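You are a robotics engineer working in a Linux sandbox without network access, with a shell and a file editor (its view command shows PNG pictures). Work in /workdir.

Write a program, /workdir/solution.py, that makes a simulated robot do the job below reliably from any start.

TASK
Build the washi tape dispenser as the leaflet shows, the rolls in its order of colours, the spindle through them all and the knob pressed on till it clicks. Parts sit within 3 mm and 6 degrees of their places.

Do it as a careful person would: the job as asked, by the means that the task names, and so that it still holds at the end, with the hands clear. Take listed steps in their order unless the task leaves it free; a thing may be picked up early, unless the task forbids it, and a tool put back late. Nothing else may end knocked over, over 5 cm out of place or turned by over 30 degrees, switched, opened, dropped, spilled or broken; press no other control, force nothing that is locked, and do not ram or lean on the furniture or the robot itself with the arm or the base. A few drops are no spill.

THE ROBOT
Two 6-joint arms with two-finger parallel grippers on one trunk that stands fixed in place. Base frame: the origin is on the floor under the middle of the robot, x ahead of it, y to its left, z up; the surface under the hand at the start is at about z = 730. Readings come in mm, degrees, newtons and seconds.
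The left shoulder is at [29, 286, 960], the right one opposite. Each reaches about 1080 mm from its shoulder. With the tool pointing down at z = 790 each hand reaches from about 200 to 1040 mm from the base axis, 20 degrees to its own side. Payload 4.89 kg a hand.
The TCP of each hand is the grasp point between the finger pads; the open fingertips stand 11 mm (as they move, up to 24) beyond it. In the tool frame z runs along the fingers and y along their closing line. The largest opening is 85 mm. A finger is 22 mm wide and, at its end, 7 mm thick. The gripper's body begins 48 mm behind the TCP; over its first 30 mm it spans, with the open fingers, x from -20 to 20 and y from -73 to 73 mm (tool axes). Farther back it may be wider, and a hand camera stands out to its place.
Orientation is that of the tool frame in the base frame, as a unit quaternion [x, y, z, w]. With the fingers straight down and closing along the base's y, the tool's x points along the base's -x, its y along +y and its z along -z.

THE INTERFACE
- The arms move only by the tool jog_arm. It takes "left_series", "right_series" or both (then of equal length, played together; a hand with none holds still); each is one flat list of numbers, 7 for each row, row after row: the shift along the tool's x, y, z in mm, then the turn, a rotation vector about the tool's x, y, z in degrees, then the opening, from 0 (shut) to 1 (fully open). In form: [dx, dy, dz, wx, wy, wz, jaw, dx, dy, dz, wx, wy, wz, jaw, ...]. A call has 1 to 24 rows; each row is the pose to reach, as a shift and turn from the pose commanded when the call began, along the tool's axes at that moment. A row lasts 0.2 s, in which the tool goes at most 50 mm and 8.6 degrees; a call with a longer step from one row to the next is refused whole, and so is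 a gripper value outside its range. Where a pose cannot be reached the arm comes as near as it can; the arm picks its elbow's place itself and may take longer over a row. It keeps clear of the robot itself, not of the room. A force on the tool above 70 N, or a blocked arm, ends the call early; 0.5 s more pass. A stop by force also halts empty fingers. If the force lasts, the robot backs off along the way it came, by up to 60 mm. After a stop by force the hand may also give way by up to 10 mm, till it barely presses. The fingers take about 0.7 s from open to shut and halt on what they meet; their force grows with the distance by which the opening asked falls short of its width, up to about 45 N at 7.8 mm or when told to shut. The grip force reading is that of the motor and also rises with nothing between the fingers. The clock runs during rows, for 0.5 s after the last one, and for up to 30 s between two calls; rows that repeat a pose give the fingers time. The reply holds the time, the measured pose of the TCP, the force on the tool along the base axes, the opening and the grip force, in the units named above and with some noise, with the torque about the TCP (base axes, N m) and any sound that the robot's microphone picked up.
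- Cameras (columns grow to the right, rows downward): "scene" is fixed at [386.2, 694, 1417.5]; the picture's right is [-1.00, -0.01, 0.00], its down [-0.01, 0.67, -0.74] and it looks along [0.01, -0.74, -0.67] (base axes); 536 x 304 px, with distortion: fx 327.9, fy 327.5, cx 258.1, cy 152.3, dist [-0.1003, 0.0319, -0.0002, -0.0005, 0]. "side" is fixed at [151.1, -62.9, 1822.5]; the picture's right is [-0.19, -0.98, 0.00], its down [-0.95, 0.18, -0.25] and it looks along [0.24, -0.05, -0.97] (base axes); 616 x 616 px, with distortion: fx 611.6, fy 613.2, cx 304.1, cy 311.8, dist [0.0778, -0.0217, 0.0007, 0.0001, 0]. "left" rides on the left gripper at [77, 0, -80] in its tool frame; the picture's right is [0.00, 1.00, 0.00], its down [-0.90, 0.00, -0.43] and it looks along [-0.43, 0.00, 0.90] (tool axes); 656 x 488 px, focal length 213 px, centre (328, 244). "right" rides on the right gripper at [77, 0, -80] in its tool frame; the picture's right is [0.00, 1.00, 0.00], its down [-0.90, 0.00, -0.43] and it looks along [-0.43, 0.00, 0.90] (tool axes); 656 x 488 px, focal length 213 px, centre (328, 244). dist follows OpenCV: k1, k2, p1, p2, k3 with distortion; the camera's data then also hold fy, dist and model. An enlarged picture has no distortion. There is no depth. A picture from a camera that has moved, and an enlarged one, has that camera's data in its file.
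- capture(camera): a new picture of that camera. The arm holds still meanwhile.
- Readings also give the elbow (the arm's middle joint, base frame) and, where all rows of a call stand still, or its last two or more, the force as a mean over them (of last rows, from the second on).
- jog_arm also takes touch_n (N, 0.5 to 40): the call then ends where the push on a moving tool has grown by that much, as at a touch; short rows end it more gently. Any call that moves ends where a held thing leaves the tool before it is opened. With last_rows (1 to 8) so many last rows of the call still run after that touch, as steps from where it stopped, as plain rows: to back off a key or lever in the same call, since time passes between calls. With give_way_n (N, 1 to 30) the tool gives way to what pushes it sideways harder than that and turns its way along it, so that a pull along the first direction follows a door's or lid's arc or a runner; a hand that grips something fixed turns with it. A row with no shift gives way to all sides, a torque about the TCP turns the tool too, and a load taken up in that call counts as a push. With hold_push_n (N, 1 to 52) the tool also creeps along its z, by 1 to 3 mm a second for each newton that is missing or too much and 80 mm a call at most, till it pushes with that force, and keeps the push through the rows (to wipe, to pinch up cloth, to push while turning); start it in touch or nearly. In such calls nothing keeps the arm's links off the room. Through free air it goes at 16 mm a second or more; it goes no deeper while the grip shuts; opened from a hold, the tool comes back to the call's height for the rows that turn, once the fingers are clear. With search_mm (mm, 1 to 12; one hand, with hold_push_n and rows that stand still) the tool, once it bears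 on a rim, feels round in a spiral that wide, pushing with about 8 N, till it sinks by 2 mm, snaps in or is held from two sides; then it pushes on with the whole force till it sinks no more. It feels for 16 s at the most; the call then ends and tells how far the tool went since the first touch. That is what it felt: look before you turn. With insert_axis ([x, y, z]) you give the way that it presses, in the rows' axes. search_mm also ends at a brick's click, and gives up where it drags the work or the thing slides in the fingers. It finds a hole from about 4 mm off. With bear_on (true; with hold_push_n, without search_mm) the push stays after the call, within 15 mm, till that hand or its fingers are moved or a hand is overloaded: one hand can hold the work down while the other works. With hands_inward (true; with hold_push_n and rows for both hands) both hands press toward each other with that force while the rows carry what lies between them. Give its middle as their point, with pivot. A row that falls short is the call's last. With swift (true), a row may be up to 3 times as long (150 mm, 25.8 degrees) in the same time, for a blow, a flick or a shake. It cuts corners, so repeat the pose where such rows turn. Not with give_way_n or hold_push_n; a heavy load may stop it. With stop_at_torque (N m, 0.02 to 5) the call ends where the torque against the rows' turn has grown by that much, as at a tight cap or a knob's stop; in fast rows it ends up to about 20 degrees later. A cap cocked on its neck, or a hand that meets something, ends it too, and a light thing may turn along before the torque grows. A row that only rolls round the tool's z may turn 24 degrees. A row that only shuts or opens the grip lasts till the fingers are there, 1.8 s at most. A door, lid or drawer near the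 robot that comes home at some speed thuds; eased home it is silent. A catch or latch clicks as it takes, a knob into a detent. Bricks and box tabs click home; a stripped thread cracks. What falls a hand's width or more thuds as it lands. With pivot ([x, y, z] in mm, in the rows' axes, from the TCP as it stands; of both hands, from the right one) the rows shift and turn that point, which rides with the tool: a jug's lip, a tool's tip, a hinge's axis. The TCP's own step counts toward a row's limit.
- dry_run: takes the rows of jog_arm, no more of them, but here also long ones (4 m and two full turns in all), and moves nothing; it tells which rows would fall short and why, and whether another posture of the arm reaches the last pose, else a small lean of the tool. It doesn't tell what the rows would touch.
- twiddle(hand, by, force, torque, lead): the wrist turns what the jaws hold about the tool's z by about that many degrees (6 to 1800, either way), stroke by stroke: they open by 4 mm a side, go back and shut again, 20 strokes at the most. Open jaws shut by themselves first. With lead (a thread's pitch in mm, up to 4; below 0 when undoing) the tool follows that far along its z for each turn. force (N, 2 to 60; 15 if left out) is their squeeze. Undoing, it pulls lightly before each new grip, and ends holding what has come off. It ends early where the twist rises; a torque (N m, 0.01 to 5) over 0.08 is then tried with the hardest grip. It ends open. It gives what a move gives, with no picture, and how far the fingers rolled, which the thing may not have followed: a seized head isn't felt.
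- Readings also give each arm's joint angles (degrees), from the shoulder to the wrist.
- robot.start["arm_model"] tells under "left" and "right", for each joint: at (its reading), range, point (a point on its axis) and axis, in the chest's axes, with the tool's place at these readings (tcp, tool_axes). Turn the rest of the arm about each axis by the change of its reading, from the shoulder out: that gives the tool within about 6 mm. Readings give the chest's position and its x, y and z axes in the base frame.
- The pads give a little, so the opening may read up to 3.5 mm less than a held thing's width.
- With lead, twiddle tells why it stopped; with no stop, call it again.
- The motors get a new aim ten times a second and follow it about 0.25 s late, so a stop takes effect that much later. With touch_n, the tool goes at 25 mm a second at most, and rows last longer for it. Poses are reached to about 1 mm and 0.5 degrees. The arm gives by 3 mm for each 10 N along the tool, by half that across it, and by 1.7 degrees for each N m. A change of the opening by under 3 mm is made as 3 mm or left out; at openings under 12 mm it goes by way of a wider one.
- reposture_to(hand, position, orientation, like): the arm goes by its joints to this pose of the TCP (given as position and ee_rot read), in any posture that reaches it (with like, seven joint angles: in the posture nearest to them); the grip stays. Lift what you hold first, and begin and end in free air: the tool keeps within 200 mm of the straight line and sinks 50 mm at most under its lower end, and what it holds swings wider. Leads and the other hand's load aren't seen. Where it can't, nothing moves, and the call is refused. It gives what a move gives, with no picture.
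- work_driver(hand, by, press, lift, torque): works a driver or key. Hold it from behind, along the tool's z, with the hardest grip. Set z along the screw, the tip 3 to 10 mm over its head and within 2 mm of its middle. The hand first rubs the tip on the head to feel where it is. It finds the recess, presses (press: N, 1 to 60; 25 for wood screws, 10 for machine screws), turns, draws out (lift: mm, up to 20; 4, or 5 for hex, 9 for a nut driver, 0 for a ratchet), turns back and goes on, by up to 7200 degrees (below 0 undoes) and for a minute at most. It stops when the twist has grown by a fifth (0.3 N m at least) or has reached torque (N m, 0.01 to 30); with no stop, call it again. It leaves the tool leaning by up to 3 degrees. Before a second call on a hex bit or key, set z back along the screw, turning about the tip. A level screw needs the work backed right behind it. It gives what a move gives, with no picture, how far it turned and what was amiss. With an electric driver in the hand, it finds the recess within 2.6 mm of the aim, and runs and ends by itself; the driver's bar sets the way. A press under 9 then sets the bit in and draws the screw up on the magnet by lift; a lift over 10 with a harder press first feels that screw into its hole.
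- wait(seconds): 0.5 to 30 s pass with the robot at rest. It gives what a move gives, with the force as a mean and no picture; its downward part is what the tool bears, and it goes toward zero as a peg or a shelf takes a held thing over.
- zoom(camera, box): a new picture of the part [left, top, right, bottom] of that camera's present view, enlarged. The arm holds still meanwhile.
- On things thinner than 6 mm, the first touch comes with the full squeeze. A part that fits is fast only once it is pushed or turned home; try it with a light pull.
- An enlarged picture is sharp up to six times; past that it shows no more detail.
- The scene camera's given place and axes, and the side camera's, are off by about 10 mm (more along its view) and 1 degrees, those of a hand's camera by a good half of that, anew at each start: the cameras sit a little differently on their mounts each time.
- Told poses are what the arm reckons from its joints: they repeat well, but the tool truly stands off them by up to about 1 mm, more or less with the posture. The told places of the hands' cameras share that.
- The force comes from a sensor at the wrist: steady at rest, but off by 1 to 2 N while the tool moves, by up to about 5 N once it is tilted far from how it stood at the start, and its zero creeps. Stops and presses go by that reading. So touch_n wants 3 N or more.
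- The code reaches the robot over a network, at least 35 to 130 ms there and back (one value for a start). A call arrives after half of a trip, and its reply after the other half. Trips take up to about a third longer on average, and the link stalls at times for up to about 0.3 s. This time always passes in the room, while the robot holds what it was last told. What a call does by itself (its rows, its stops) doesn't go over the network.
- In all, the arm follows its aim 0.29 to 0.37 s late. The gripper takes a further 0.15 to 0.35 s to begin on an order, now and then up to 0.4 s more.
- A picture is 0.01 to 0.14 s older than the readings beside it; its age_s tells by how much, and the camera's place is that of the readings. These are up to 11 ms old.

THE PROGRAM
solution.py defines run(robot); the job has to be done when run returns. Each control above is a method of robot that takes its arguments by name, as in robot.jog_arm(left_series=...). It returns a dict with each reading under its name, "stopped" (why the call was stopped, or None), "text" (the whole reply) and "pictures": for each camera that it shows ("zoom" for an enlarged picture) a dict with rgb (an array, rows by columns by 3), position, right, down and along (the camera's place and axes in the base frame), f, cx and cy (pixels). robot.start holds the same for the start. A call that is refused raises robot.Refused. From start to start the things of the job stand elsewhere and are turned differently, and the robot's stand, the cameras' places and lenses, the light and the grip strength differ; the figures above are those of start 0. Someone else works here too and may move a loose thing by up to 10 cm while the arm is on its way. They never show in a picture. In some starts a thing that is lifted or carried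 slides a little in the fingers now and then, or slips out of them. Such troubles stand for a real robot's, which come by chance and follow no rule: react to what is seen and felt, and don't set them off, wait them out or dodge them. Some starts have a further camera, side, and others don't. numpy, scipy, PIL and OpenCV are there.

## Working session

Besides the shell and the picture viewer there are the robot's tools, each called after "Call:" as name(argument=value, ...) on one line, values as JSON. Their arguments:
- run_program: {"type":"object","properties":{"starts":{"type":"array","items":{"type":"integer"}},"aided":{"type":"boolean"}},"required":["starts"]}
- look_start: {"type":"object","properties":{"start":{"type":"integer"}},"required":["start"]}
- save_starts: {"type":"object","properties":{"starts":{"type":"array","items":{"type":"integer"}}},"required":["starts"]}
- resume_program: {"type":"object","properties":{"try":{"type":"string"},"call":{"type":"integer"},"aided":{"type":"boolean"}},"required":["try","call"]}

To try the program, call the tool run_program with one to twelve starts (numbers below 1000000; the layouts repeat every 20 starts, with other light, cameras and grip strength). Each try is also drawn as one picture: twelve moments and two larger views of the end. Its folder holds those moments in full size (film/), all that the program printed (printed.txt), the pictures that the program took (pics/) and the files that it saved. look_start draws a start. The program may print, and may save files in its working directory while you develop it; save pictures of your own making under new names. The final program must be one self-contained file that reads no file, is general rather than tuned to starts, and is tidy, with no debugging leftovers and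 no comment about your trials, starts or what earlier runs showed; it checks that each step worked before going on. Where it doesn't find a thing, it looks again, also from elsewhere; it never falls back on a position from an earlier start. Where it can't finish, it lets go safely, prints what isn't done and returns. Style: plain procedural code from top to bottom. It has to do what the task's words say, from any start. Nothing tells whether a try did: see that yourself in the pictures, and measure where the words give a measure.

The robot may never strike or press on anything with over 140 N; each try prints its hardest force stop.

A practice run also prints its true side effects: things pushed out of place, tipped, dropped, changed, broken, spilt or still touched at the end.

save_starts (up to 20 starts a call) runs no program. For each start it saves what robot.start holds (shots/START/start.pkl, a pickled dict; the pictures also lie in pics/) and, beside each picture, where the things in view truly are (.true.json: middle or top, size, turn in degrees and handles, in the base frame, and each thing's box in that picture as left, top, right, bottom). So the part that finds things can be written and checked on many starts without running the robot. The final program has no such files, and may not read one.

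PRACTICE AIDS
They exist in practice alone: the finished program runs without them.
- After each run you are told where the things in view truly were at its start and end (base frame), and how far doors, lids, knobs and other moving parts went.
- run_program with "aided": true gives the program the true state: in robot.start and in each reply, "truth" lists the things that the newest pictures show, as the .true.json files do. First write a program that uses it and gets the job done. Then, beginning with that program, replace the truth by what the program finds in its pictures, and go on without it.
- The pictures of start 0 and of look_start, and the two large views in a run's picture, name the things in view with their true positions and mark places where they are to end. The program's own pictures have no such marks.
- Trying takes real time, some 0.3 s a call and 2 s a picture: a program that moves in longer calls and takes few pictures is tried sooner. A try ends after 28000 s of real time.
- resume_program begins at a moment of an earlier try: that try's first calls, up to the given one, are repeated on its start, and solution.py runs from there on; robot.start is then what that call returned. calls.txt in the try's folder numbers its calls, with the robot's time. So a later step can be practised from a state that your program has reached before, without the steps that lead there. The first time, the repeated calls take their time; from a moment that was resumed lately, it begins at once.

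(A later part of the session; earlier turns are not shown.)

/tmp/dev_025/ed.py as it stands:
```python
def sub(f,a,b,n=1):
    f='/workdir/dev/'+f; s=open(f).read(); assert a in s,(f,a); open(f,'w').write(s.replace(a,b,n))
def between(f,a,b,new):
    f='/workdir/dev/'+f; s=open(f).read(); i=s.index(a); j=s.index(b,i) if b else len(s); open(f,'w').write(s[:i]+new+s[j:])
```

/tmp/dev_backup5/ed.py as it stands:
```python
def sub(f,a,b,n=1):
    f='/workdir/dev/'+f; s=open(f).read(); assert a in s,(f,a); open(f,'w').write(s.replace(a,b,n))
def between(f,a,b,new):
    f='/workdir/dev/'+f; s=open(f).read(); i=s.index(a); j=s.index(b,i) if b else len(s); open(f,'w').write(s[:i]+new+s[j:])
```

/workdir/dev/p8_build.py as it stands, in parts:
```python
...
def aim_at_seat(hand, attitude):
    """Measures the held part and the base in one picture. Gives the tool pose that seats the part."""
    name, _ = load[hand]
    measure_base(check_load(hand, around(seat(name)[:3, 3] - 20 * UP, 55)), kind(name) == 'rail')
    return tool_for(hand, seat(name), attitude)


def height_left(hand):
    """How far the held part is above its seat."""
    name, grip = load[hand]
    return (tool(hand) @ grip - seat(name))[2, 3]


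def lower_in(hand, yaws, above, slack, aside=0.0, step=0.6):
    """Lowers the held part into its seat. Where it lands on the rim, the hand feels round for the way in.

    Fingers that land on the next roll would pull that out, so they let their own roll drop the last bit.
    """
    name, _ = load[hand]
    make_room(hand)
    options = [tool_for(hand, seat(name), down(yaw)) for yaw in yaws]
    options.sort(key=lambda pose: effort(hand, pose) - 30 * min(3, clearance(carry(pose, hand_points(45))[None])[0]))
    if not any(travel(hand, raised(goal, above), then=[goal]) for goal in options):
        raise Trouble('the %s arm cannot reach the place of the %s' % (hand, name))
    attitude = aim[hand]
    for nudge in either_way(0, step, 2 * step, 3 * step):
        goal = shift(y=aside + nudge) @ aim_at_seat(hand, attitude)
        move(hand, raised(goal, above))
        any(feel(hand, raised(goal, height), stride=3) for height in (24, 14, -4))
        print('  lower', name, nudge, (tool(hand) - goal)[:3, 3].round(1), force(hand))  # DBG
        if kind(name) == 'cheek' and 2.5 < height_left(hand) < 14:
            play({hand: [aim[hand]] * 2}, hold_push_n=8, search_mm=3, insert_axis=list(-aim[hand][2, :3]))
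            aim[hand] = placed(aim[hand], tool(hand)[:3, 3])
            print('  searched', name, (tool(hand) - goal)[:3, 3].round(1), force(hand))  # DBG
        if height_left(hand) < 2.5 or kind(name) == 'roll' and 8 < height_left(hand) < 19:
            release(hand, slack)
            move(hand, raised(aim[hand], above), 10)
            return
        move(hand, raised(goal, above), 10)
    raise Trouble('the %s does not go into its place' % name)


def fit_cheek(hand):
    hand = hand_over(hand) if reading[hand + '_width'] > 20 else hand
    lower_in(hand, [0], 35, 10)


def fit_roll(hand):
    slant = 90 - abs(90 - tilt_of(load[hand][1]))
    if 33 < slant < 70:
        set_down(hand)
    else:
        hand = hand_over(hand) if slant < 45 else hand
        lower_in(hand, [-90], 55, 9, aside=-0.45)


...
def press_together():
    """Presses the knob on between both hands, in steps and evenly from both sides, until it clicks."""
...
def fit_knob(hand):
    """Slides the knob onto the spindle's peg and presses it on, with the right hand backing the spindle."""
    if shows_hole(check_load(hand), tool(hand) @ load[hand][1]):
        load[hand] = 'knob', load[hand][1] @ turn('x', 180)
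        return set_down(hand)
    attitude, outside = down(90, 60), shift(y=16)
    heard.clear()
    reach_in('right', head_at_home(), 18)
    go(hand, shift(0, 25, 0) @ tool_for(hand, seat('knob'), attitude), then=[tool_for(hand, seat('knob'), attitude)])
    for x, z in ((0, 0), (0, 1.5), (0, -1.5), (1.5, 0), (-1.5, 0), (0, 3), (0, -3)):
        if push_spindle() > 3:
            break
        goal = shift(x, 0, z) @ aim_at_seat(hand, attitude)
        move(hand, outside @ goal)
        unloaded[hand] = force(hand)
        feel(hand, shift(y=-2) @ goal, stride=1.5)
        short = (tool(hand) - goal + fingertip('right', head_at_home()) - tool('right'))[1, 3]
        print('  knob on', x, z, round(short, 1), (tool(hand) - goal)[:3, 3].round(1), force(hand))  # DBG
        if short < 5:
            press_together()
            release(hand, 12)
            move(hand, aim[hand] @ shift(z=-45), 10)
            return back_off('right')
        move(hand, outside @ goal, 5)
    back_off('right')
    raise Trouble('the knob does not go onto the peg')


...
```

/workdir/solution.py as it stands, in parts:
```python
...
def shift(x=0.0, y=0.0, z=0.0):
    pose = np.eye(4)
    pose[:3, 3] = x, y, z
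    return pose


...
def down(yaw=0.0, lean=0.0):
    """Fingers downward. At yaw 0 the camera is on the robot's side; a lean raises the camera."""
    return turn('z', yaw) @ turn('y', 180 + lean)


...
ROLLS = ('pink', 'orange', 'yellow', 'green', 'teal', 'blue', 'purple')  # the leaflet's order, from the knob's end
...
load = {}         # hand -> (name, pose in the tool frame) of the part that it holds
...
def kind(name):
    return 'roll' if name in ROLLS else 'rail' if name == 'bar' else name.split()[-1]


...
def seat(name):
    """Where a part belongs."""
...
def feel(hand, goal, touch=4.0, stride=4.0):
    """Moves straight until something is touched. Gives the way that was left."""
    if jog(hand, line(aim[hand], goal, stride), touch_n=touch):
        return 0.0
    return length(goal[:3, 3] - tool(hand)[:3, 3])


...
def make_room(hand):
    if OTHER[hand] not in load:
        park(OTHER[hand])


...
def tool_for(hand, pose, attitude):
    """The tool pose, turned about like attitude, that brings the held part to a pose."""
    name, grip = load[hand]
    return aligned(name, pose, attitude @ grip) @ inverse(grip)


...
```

```bash
cd /workdir; cat dev/p2_motion.py
```

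```text
# ---------------------------------------------------------------- what is known

SIDE = {'left': 1, 'right': -1}
OTHER = {'left': 'right', 'right': 'left'}
ORDER = ('left cheek', 'right cheek', *ROLLS, 'spindle', 'knob', 'rail', 'bar')
PARK_Y = {'left': 430.0, 'right': -360.0}   # where each hand waits along the board while the other works
TIME_LIMIT = 2400.0                         # no new attempt is begun after this time
MOST_TILT = 68.0                            # a hand that leans more brings its wrist too near the table
COMPLIANCE = np.array([0.15, 0.15, 0.3])    # mm that a hand gives for each newton, along the tool's axes

robot = None      # the interface
reading = {}      # the newest readings
aim = {}          # hand -> the pose last commanded
opening = {}      # hand -> the opening last commanded
mount = {}        # hand -> the correction of its camera's place
load = {}         # hand -> (name, pose in the tool frame) of the part that it holds
where = {}        # name -> pose of a part at rest; also 'board' and 'base'
mistaken = []     # names and poses that a second look did not bear out
failed = {}       # name -> tool poses of the grasps that failed on it
unloaded = {}     # hand -> its force reading before it touched anything
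handled = {}      # name -> when a part was last picked up; such a part may lie any way up
heard = set()     # the sounds since the knob was picked up
done = set()      # the parts that have been seen in their places


class Trouble(Exception):
    """A step did not go as planned; the job is taken up again after a new look."""


def kind(name):
    return 'roll' if name in ROLLS else 'rail' if name == 'bar' else name.split()[-1]


def shape_of(name):
    return SHAPES[name.split()[-1]]


def tool(hand):
    pose = shift(*reading[hand + '_position'])
    pose[:3, :3] = Rotation.from_quat(reading[hand + '_ee_rot']).as_matrix()
    return pose


def force(hand):
    return np.array(reading[hand + '_wrist_force'], float)


def on_board(x=0.0, y=0.0, z=0.0):
    return carry(where['board'], [x, y, z])


def seat(name):
    """Where a part belongs."""
    if kind(name) == 'cheek':
        return where['base'] @ shift(0, SLOT_Y * SIDE[name.split()[0]], AXIS_HEIGHT)
    if kind(name) == 'roll':
        return where['base'] @ shift(0, POCKET_PITCH * (3 - ROLLS.index(name)), AXIS_HEIGHT) @ turn('x', 90)
    if kind(name) == 'rail':
        return where['base'] @ shift(NOTCH_X if name == 'rail' else -NOTCH_X, 0, BAR_HEIGHT)
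    return where['base'] @ shift(0, {'spindle': -3.5, 'knob': 87.5}[name], AXIS_HEIGHT - 0.5) @ turn('x', -90)


def near_seat(name, pose):
    """Whether a part is in or close to its place; the spindle may stand out along its axis."""
    offset = (pose - seat(name))[:3, 3] * [1, 0.1 if name == 'spindle' else 1, 1]
    return length(offset) < 12


# What the hands have to keep clear of, in the board's frame: the wall, and the board's blocks, holders and rests.
WALL_Y = -610.0
FIXTURES = (SHAPES['blocks']['prisms']
            + [prism('wood', 'z', 0, 12, box(x - 10, x + 10, 196, 244)) for x in (-75, 5)]
            + [prism('wood', 'z', 0, 12, box(116, 144, y - 5.5, y + 5.5)) for y in (-39.5, 58.5)]
            + [prism('wood', 'z', 0, 7, box(78, 152, y - 3, y + 3)) for y in (195, 295)])


def floor_height(points, margin=1):
    """The height of the mat or the table under points, with the mat taken as wider by a margin."""
    local = carry(inverse(where['board']), points)
    return np.where((np.abs(local[..., :2] - MAT_CENTRE) < MAT_HALF + margin).all(-1), MAT_Z, TABLE_Z)


def fallen(name, pose):
    """The pose in which a part has dropped straight down onto the mat or the table."""
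    points = carry(pose, shape_of(name)['edges'][:, 0])
    return raised(pose, (floor_height(points) - points[:, 2]).max())


def clearance(points, ignore=()):
    """For each set of points, the least distance to the leaflet, the wall, the board's fittings and the parts."""
    local = carry(inverse(where['board']), points)
    x, y, z = local[..., 0], local[..., 1], local[..., 2]
    leaflet = np.maximum.reduce([195 + 0.36 * z - x, np.abs(y) - 275, z - 265])
    room = np.minimum.reduce([leaflet, y - WALL_Y, gap(FIXTURES, local)])
    for name, pose in where.items():
        if name != 'board' and name not in ignore:
            near = length(points - pose[:3, 3]) < shape_of(name)['radius'] + MAP_BORDER
            room[near] = np.minimum(room[near], gap(shape_of(name)['prisms'], carry(inverse(pose), points[near])))
    return room.min(-1)


# ---------------------------------------------------------------- moving


def rows_for(hand, poses):
    """A hand's rows for a path. Past half a turn the rotation vector grows on instead of flipping."""
    rows, turned = [], np.zeros(3)
    for pose in poses:
        step = untwist(inverse(aim[hand]) @ pose)
        turned = min(step[3:], step[3:] * (1 - 360 / max(length(step[3:]), 1)),
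                     key=lambda vector: length(vector - turned))
        rows += [*step[:3], *turned, opening[hand] / 85]
    return {hand + '_series': [float(value) for value in rows]}


def play(paths, **options):
    """One call of the arms, with a list of poses for each hand that moves. Tells whether they got to the end."""
    series = {key: rows for hand in paths for key, rows in rows_for(hand, paths[hand]).items()}
    reading.update(robot.jog_arm(**series, **options))
    heard.update(sound for sound in ('snap', 'click') if sound in reading['text'])
    arrived = not reading['stopped'] and 'out of reach' not in reading['text']
    for hand, poses in paths.items():
        if arrived:
            aim[hand] = poses[-1]
        elif "row's line" in reading['text']:
            way, gone = (poses[-1] - aim[hand])[:3, 3], (tool(hand) - aim[hand])[:3, 3]
            aim[hand] = placed(poses[0], aim[hand][:3, 3] + way * (gone @ way) / (way @ way + 1e-9))
        else:
            aim[hand] = tool(hand)
    for hand in SIDE.keys() - paths.keys():
        if not arrived:
            aim[hand] = placed(aim[hand], tool(hand)[:3, 3])
    for hand, (name, grip) in list(load.items()):
        if reading[hand + '_width'] < opening[hand] + 1.2:
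            del load[hand]
            where[name] = fallen(name, tool(hand) @ grip)
            raise Trouble('the %s slipped out of the fingers' % name)
    return arrived


def jog(hand, poses, **options):
    """Follows a path of any length. The rows are relative, so the aim is kept true by the readings."""
    for first in range(0, len(poses), 20):
        start = aim[hand]
        if not play({hand: poses[first:first + 20]}, **options):
            return False
        far = length((aim[hand] - start)[:3, 3]) > 100
        error = untwist(inverse(aim[hand]) @ tool(hand))
        aim[hand] = aim[hand] @ twist(error * np.repeat([0.9 if far else 0.5, 0.25], 3))
    return True


def between(start, goal, count):
    """Poses from start to goal: the tool's axis swings the short way while the tool spins about it."""
    tilt = untwist(swing(start[:3, 2], goal[:3, 2]))
    spin = untwist(inverse(twist(tilt) @ start) @ goal)[5]
    return [placed(twist(tilt * t) @ start @ turn('z', spin * t), start[:3, 3] * (1 - t) + goal[:3, 3] * t)
            for t in np.arange(1, count + 1) / count]


def line(start, goal, stride=40.0):
    step = untwist(inverse(start) @ goal)
    return between(start, goal, int(max(length(step[:3]) / stride, length(step[3:]) / 7)) + 1)


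def move(hand, goal, stride=40.0):
    """Moves straight through free air."""
    if not jog(hand, line(aim[hand], goal, stride)):
        raise Trouble('the %s arm was stopped' % hand)


def feel(hand, goal, touch=4.0, stride=4.0):
    """Moves straight until something is touched. Gives the way that was left."""
    if jog(hand, line(aim[hand], goal, stride), touch_n=touch):
        return 0.0
    return length(goal[:3, 3] - tool(hand)[:3, 3])


def set_jaws(hand, width):
    opening[hand] = width
    play({hand: [aim[hand]]})
    return reading[hand + '_width']


def wrist_offset(hand, pose):
    """The level vector from the arm's first axis to its wrist."""
    return carry(pose, [0, 0, -242])[:2] - [60, 420 * SIDE[hand]]


def arm_plane(hand, pose):
    """The turn of the upright plane in which the arm bends, and how far out in it the wrist is."""
    offset = wrist_offset(hand, pose)
    radius = max(length(offset), 135)
    return (turn('z', heading(offset) + SIDE[hand] * np.degrees(np.arcsin(134 / radius))),
            np.sqrt(radius ** 2 - 134 ** 2))


def wrist_turn(hand, pose):
    """The angle of the arm's last joint."""
    return heading(np.cross(arm_plane(hand, pose)[0][:3, 1], pose[:3, 2]) @ pose[:3, :3])


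def wall_room(hand, pose):
    """How far the end of the forearm stays from the wall."""
    plane, out = arm_plane(hand, pose)
    end = carry(plane, [out - 100 * abs(pose[2, 2]), 0, 0]) + [60, 420 * SIDE[hand], MAT_Z]
    return carry(inverse(where['board']), end)[1] - WALL_Y - 65


def lane_room(hand, pose):
    """How much farther a hand may go toward the side where the other one waits."""
    y = carry(inverse(where['board']) @ pose, [[0, 0, 0], [0, 0, -242]])[:, 1]
    return (SIDE[hand] * (y - PARK_Y[OTHER[hand]])).min() - 210


def awkwardness(hand, pose):
    """A cost that grows near the wall, the shoulders, the other hand, and the limits of reach and of the last joint."""
    radius, turned = length(wrist_offset(hand, pose)), abs(wrist_turn(hand, pose))
    excess = [320 - radius, 2 * (280 - radius), radius - 870, 2 * (radius - 910), turned - 120, 5 * (turned - 160),
              2 * (400 - length(wrist_offset(OTHER[hand], pose))), 25 - wall_room(hand, pose),
              -10 * lane_room(hand, pose)]
    return np.maximum(excess, 0).sum()


def effort(hand, pose):
    return awkwardness(hand, pose) + 0.08 * abs(wrist_turn(hand, pose) - wrist_turn(hand, aim[hand]))


def reachable(hand, poses):
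    if max(tilt_of(pose) for pose in poses) > max(MOST_TILT, tilt_of(aim[hand]) + 1):
        return False
    for room in [wall_room] if OTHER[hand] in load else [wall_room, lane_room]:
        if min(room(hand, pose) for pose in poses) < min(0, room(hand, aim[hand]) - 1):
            return False
    picks = np.unique(np.linspace(0, len(poses) - 1, 24).round().astype(int))
    return 'fall short' not in robot.dry_run(**rows_for(hand, [poses[i] for i in picks]))['text']


def swept_points(hand, poses):
    points = hand_points(max(opening[hand], reading[hand + '_width']))
    if hand in load:
        name, grip = load[hand]
        points = np.vstack([points, carry(grip, shape_of(name)['edges'][::9, 0])])
    return np.array([carry(pose, points) for pose in poses])


def crossing(hand, start, goal):
    """A level path that keeps away from the arm's own axis and turns the last joint evenly."""
    least = min(330, length(wrist_offset(hand, start)), length(wrist_offset(hand, goal)))
    count = len(line(start, goal))
    while count < 100:
        poses = []
        turns = np.linspace(wrist_turn(hand, start), wrist_turn(hand, goal), count + 1)[1:]
        for pose, turned in zip(between(start, goal, count), turns):
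            offset = wrist_offset(hand, pose)
            pose = shift(*offset * max(0, least / length(offset) - 1)) @ pose
            poses.append(pose @ turn('z', wrist_turn(hand, pose) - turned))
        steps = np.array([untwist(inverse(a) @ b) for a, b in zip([start] + poses, poses)])
        if length(steps[:, :3]).max() < 45 and length(steps[:, 3:]).max() < 8.4:
            return poses
        count += 1 + count // 5
    raise Trouble('the %s arm found no smooth way' % hand)


def withdrawn(hand, pose, rise):
    """A pose higher up. Near the limit of its reach the hand also draws in."""
    offset = wrist_offset(hand, pose)
    return shift(*offset / length(offset) * -np.clip(length(offset) - 860, 0, rise / 2), rise) @ pose


def travel(hand, goal, then=()):
    """Goes up, across and down to a pose, as low as is safe. Where it can't, it stays and says so."""
    start = aim[hand]
    if tilt_of(goal) > MOST_TILT:
        return False
    for height in max(start[2, 3], goal[2, 3]) + np.array([0, 20, 40, 70, 110, 170, 260]):
        above_start, above_goal = withdrawn(hand, start, height - start[2, 3]), raised(goal, height - goal[2, 3])
        across = crossing(hand, above_start, above_goal)
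        points = swept_points(hand, across)
        if points[..., 2].min() > MAT_Z + 24 and clearance(points).min() > 10:
            path = line(start, above_start) * bool(height > start[2, 3] + 1) + across
            path += line(above_goal, goal, 25) * bool(height > goal[2, 3] + 1)
            if not reachable(hand, path + list(then)):
                return False
            if not jog(hand, path):
                raise Trouble('the %s arm was stopped on its way' % hand)
            return True
    return False


def go(hand, goal, then=()):
    if not travel(hand, goal, then):
        raise Trouble('the %s arm found no way' % hand)


def park(hand):
    x, y, _ = on_board(-110, PARK_Y[hand])
    rest = shift(max(x, 420), y, 930) @ down()
    if length(aim[hand][:3, 3] - rest[:3, 3]) > 5:
        go(hand, rest)


def make_room(hand):
    if OTHER[hand] not in load:
        park(OTHER[hand])
```

```bash
cd /workdir; cat dev/p7_grip.py
```

```text
# ---------------------------------------------------------------- taking and holding

SPINS = [turn('z', angle) for angle in range(0, 360, 15)]
SYMMETRIES = {'roll': SPINS + [spin @ turn('x', 180) for spin in SPINS], 'knob': SPINS, 'spindle': SPINS,
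              'cheek': [np.eye(4), turn('z', 180)],
              'rail': [turn(axis, angle) for axis, angle in zip('xxyz', (0, 180, 180, 180))]}
RIM_GRIP = turn('x', -90) @ down(-90) @ shift(-2, 0, -13.5)
TOP_GRIP = shift(z=28.5) @ down()


def bar_grip(along, lean=0):
    return shift(y=along) @ down(90, lean) @ shift(z=-21.5)


# The tool's pose in the part's frame, a cost, the part's width between the fingers, and the opening to come with.
GRIPS = {
    'roll': [(down(0, lean) @ shift(z=-16.5), 20 + abs(lean) + 60 * (lean > 30), 43, 57)
             for lean in either_way(0, 15, 28) + [45]]
            + [(RIM_GRIP, 0, 43, 57)],
    'knob': [(down(0, lean) @ shift(3, 0, -19.5), cost, 34, 48) for lean, cost in ((-30, 0), (-39, 150))],
    'spindle': [(shift(z=-56) @ turn('x', 90) @ down(-90, 30) @ shift(z=-16), 0, 24, 38)],
    'cheek': [(TOP_GRIP, 0, 8, 22)] + [(shift(z=z) @ turn('x', 90) @ down(yaw) @ shift(z=-17), cost, width, wide)
                                       for z, cost, width, wide in ((-36, 30, 56, 68), (19, 60, 55, 59.5))
                                       for yaw in (90, -90)],
    'rail': [(bar_grip(along, lean), abs(along) + abs(lean), 10, 25)
             for along in either_way(0, 15, 30, 48, 68) for lean in either_way(0, 15)]
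            + [(bar_grip(along) @ shift(z=-1.5), 40 + abs(along), 10, 15) for along in either_way(0, 30)]
            + [(turn('y', 90) @ bar_grip(along), 5 + abs(abs(along) - 22), 12, 25)
               for along in either_way(5, 22, 40, 68)]
            + [(turn('y', roll) @ bar_grip(along), 60 + abs(along), 12, 26)
               for roll in either_way(18, 36, 54, 72) for along in either_way(0, 35, 65)]}

# A part's turn when the right hand offers it, the ways to take it, its width, and the opening to come with.
PASSES = {
    'roll': (turn('x', 60), [RIM_GRIP], 42, 60),
    'cheek': (turn('x', -30), [TOP_GRIP, turn('z', 180) @ TOP_GRIP], 8, 24),
    'rail': (turn('x', -30) @ turn('z', 90),
             [turn('z', yaw) @ bar_grip(along) for yaw in (0, 180) for along in either_way(10, 28, 45)], 10, 26)}

# How a part may have slid in the fingers: along the tool's x and z, and about its y.
SLIDES = ([(0, z, angle) for z in (0, 5, 10, 15) for angle in either_way(0, 15, 35)]
          + [(6, 0, 0), (-6, 0, 0), (0, -5, 0)])


def aligned(name, pose, like):
    """Of the poses that put a part in the same place, the one that is turned most like another pose."""
    if kind(name) in ('cheek', 'rail'):
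        return min((pose @ same for same in SYMMETRIES[kind(name)]),
                   key=lambda p: length(untwist(inverse(like) @ p)[3:]))
    flipped = kind(name) == 'roll' and pose[:3, 2] @ like[:3, 2] < 0
    return placed(swing(like[:3, 2], pose[:3, 2] * (-1 if flipped else 1)) @ like, pose[:3, 3])


def squeeze_for(name):
    """The opening to ask for: the rolls are held lightly, all else firmly."""
    return 37.5 if kind(name) == 'roll' else 0


def grasps(name, hand):
    """The best ways for a hand to take a part where it lies: cost, tool pose, the part's width and the opening."""
    pose, options = where[name], []
    if kind(name) not in ('cheek', 'rail'):
        pose = aligned(name, pose, turn('z', heading(pose[:3, 2]) + 90) @ turn('x', 90))
    for same, (grip, cost, width, wide) in itertools.product(SYMMETRIES[kind(name)], GRIPS[kind(name)]):
        grasp = pose @ same @ grip
        tilt, slant = tilt_of(grasp), abs(90 - angle_between(grasp[:3, 1], UP))
        may_jam = kind(name) == 'rail' and pose[2, 3] > MAT_Z + 35
        if tilt > (64 if name == 'knob' else 55) or slant > (10 if may_jam else 40):
            continue
        points = carry(grasp, np.vstack([hand_points(width), hand_points(wide)]))
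        sunk = max(0, (floor_height(points) + 1.2 - points[:, 2]).max() / np.cos(np.radians(tilt)))
        grasp = grasp @ shift(z=-sunk)
        room = clearance(np.array([carry(grasp @ shift(z=z), hand_points(wide)) for z in (0, -20, -45)]), [name]).min()
        if sunk < 9 and room > -4:
            cost += 0.2 * tilt + 0.5 * slant + 5 * sunk + 12 * max(0, 6 - room) + effort(hand, grasp)
            cost += 400 * (sunk > 7 or room < -1)
            for other in failed.get(name, []):
                apart = np.r_[np.cross(grasp[:3, 1], other[:3, 1]) / 0.42, (grasp - other)[:3, 3] / 40]
                cost += 60 * np.exp(-apart @ apart)
            options.append((cost, grasp, width, wide))
    return sorted(options, key=lambda option: option[0])[:12]


def approach(name, hands):
    """Brings a hand, open, to just above a part."""
    handicap = 1000 if name in ('spindle', 'knob') else 60
    options = [(cost + handicap * (hand != usual_hand(name)), hand, *rest)
               for hand in hands for cost, *rest in grasps(name, hand)]
    for _, hand, grasp, width, wide in sorted(options, key=lambda option: option[0]):
        make_room(hand)
        opening[hand] = wide
        if travel(hand, grasp @ shift(z=-45), then=[grasp]):
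            return hand, grasp, width, wide
    raise Trouble('no hand can get at the %s' % name)


def hover(name, view):
    """Brings a hand over a part that a picture has just shown, and measures it again from both sides."""
    hand, *_ = approach(name, SIDE)
    second = close_look(hand, name)
    where[name], _ = refine([second, view], name, where[name])
    note('hover', name, where[name], match([second], name, where[name]))  # DBG
    if match([second], name, where[name]) < (0.3 if name == 'bar' else 0.4):
        mistaken.append((name, where[name]))
        raise Trouble('the %s is no longer where it was' % name)
    return hand


def take(hand, name):
    """Picks up a part, and makes sure by the opening that the fingers have it."""
    hand, grasp, width, wide = approach(name, [hand])
    handled[name] = reading['time']
    blocked = feel(hand, grasp, touch=5, stride=4) > 3
    if blocked or abs(set_jaws(hand, squeeze_for(name)) - width) > 4:
        failed.setdefault(name, []).append(grasp)
        set_jaws(hand, wide)
        move(hand, grasp @ shift(z=-45), 15)
        raise Trouble('the fingers did not get hold of the %s' % name)
    print('  took', name, hand, reading[hand + '_width'], untwist(inverse(tool(hand)) @ grasp).round(1), 'tilt %.0f' % tilt_of(grasp))  # DBG
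    load[hand] = name, shift(*(inverse(tool(hand)) @ grasp)[:3, 3] * [1, 0, 1]) @ inverse(grasp) @ where.pop(name)
    move(hand, raised(aim[hand], 30), 10)


def check_load(hand, also=np.zeros((0, 3))):
    """Measures how a part sits in the fingers. Gives the picture, which takes in some more points."""
    name, grip = load[hand]
    shape, blockers = shape_of(name), others(name)
    view = photo(hand, np.vstack([carry(tool(hand) @ grip, 1.4 * shape['edges'][::5, 0]), also]))

    def fitted(guess, reaches, weight, droop=6):
        pose = fit([view], shape, guess, [4, 1, 4, 1, droop, 1], reaches, blockers, tool(hand))
        return weight * agreement(view, shape, pose, blockers), pose

    found = [fitted(tool(hand) @ grip, reaches, 1) for reaches in (NARROW, WIDE)]
    if name == 'spindle':  # seen along its length, only a large droop shows reliably
        found.append(fitted(tool(hand) @ grip, NARROW, 1.4, droop=0))
    for x, z, angle in SLIDES:
        found.append(fitted(tool(hand) @ shift(x, 0, 18 + z) @ turn('y', angle) @ shift(z=-18) @ grip, WIDE, 0.93))
    found.append(fitted(max(found, key=lambda item: item[0])[1], WIDE[1:], 0.95))
    best = max(found, key=lambda item: item[0])
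    if best[0] < 0.3:
        raise Trouble('the %s cannot be made out in the fingers' % name)
    print('  held', name, '%.2f' % best[0], untwist(inverse(tool(hand)) @ aligned(name, best[1], tool(hand) @ grip) @ inverse(placed(grip, np.zeros(3))) @ shift(*-grip[:3, 3]))[3:].round(1), (inverse(tool(hand)) @ best[1])[:3, 3].round(1), grip[:3, 3].round(1))  # DBG
    load[hand] = name, inverse(tool(hand)) @ best[1]
    return view


def tool_for(hand, pose, attitude):
    """The tool pose, turned about like attitude, that brings the held part to a pose."""
    name, grip = load[hand]
    return aligned(name, pose, attitude @ grip) @ inverse(grip)


def release(hand, slack):
    """Opens the fingers a little, least where they may be in a cheek's notches, and notes where the part stays."""
    name, grip = load.pop(hand)
    where[name], width = tool(hand) @ grip, reading[hand + '_width']
    set_jaws(hand, width + (4.5 if width > 50 else slack))


def hand_solids(pose, width):
    """The shapes and poses of a hand's palm and fingers."""
    return [(PALM, pose)] + [(dict(prisms=FINGER, radius=85), pose @ finger) for finger in finger_poses(width)]


def meetings(giver):
    """Where and how the held part can change hands, best first: the part's pose and the taker's grip."""
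    taker, (name, _) = OTHER[giver], load[giver]
    offer, grips, _, wide = PASSES[kind(name)]
    attitude, options = turn('x', -60 * SIDE[giver]) @ down(), []
    offer = turn('z', 180 * (giver == 'left')) @ offer
    solids = hand_solids(tool_for(giver, offer, attitude), reading[giver + '_width'])
    grips = [grip for grip in grips if kind(name) == 'roll' or min(
        gap(shape['prisms'], carry(inverse(pose) @ offer @ grip, hand_points(wide))).min()
        for shape, pose in solids) > 5]
    for x, y, z in itertools.product((0, -60, 60, 120), (135, 170, 100), (85, 115, 145)):
        meeting = shift(*on_board(x, y * SIDE[giver], z)) @ offer
        giving = tool_for(giver, meeting, attitude)
        points = swept_points(giver, [giving])
        if clearance(points)[0] > 12 and points[..., 2].min() > MAT_Z + 25:
            cost = awkwardness(giver, giving) + 0.1 * abs(x) + 0.2 * abs(y - 135) + z
            options += [(cost + effort(taker, meeting @ grip) + abs(grip[1, 3]), meeting, grip) for grip in grips]
    for _, meeting, grip in sorted(options, key=lambda option: option[0]):
        if clearance(carry(meeting @ grip, hand_points(wide + 4))[None])[0] > 12:
            yield meeting, grip


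def hand_over(giver):
    """Passes a part that is held the wrong way to the other hand, which takes it at right angles to the first."""
    taker, (name, _) = OTHER[giver], load[giver]
    attitude, (*_, width, wide) = turn('x', -60 * SIDE[giver]) @ down(), PASSES[kind(name)]
    make_room(giver)
    for meeting, grip in itertools.islice(meetings(giver), 8):
        if travel(giver, tool_for(giver, meeting, attitude)):
            break
    else:
        raise Trouble('the hands have no place to meet')
    check_load(giver)
    move(giver, tool_for(giver, meeting, attitude))
    opening[taker] = wide
    go(taker, meeting @ grip @ shift(z=-50), then=[meeting @ grip])
    held, shape = tool(giver) @ load[giver][1], shape_of(name)
    view = photo(taker, carry(held, 1.7 * shape['edges'][::5, 0]))
    blockers = others(name) + hand_solids(tool(giver), reading[giver + '_width'])[1:]
    seen = fit([view], shape, held, [2, 2, 2, 3, 2, 2], WIDE[1:], blockers, np.eye(4))
    print('  meet', (seen - held)[:3, 3].round(1), untwist(inverse(seen) @ held)[3:].round(1))  # DBG
    taking = aligned(name, seen, meeting) @ grip
    blocked = feel(taker, taking, touch=6, stride=5) > 3
    if blocked or abs(set_jaws(taker, squeeze_for(name)) - width) > 2.5:
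        set_jaws(taker, wide)
        move(taker, taking @ shift(z=-60), 15)
        raise Trouble('the other hand did not get hold of the %s' % name)
    release(giver, 14)
    del where[name]
    load[taker] = name, inverse(tool(taker)) @ seen
    move(giver, aim[giver] @ shift(z=-55), 20)
    park(giver)
    return taker


def set_down(hand):
    """Puts the held part down on a free spot of the mat, where it can be taken again."""
    name, grip = load[hand]
    make_room(hand)
    rests = RESTS[kind(name)] + [(turn('y', 90), 8, None)] * (kind(name) == 'rail')
    options = [(tool_for(hand, rest, down(yaw)), height) for rest, height, _ in rests for yaw in range(0, 360, 90)]
    attitude, height = min(options, key=lambda option: tilt_of(option[0]) + option[1])
    outline, options = carry(grip, shape_of(name)['edges'][::15, 0]), []
    for x, y, yaw in itertools.product(range(-100, 141, 40), range(-340, 341, 40), range(0, 360, 45)):
        spot = on_board(x, y, height)
        put, opposite = (shift(*spot) @ turn('z', yaw + half) @ placed(attitude, np.zeros(3)) @ shift(*-grip[:3, 3])
                         for half in (0, 180))
        again = opposite if name == 'knob' and height > 10 else shift(*spot + 20 * UP) @ down()
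        cost = 3 * effort(hand, put) + 2 * awkwardness(usual_hand(name), again) + 0.2 * length(spot - aim[hand][:3, 3])
        if (floor_height(carry(put, outline)) == MAT_Z).all() and lane_room(hand, put) > 0:
            options.append((cost + 0.5 * max(0, x - 40), put, again))
    options.sort(key=lambda option: option[0])
    free = (put for margin in (20, 6) for _, put, again in options
            if clearance(carry(put, outline)[None])[0] > margin and clearance(swept_points(hand, [put]))[0] > margin
            and clearance(carry(again, hand_points(57))[None])[0] > margin - 10)
    for put in itertools.islice(free, 30):
        if travel(hand, raised(put, 35), then=[put]):
            return lay_down(hand, raised(put, -6))
    raise Trouble('there is no free spot for the %s' % name)


def lay_down(hand, lowest):
    """Lowers the held part until it rests on something, and leaves it there."""
    feel(hand, lowest, stride=3)
    release(hand, 10)
    move(hand, aim[hand] @ shift(z=-45), 10)
```

```bash
cd /workdir/dev; cat > /tmp/x.py <<'EOF'
from ed import *
f='p8_build.py'
sub(f,"aside=-0.45","aside=-0.7")
sub(f,"Fingers that land on the next roll would pull that out, so they let their own roll drop the last bit.","Fingers that land on a roll would pull that out, so they let their own part drop the last bit.")
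sub(f,"""    name, _ = load[hand]
    make_room(hand)
    options = [tool_for(hand, seat(name), down(yaw)) for yaw in yaws]
""","""    name, _ = load[hand]
    least_drop, most_drop = {'roll': (8, 19), 'cheek': (0, 6)}.get(kind(name), (0, 0))
    make_room(hand)
    options = [tool_for(hand, seat(name), down(yaw)) for yaw in yaws]
""")
sub(f,"if height_left(hand) < 2.5 or kind(name) == 'roll' and 8 < height_left(hand) < 19:","if height_left(hand) < 2.5 or least_drop < height_left(hand) < most_drop:")
sub(f,"lower_in(hand, [0], 35, 10)","lower_in(hand, [0], 35, 4.5 if done & set(ROLLS) else 10)")
sub(f,"feel(hand, shift(y=-2) @ goal, stride=1.5)","feel(hand, goal, stride=1.5)")
sub(f,"        if short < 5:\n            press_together()","        if short < 5.5:\n            press_together()")
EOF
PYTHONPATH=. python3 /tmp/x.py; cd ..; FINAL=1 python3 dev/build.py; diff solution.py dev/final_032.py; awk 'length>120' solution.py | wc -l; grep -n "DBG\|truth" solution.py
```

```text
1765 lines
1459c1459
<     Fingers that land on a roll would pull that out, so they let their own part drop the last bit.
---
>     Fingers that land on the next roll would pull that out, so they let their own roll drop the last bit.
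1462d1461
<     least_drop, most_drop = {'roll': (8, 19), 'cheek': (0, 6)}.get(kind(name), (0, 0))
1476c1475
<         if height_left(hand) < 2.5 or least_drop < height_left(hand) < most_drop:
---
>         if height_left(hand) < 2.5 or kind(name) == 'roll' and 8 < height_left(hand) < 19:
1486c1485
<     lower_in(hand, [0], 35, 4.5 if done & set(ROLLS) else 10)
---
>     lower_in(hand, [0], 35, 10)
1495c1494
<         lower_in(hand, [-90], 55, 9, aside=-0.7)
---
>         lower_in(hand, [-90], 55, 9, aside=-0.45)
1637c1636
<         feel(hand, goal, stride=1.5)
---
>         feel(hand, shift(y=-2) @ goal, stride=1.5)
1639c1638
<         if short < 5.5:
---
>         if short < 5:
0
```

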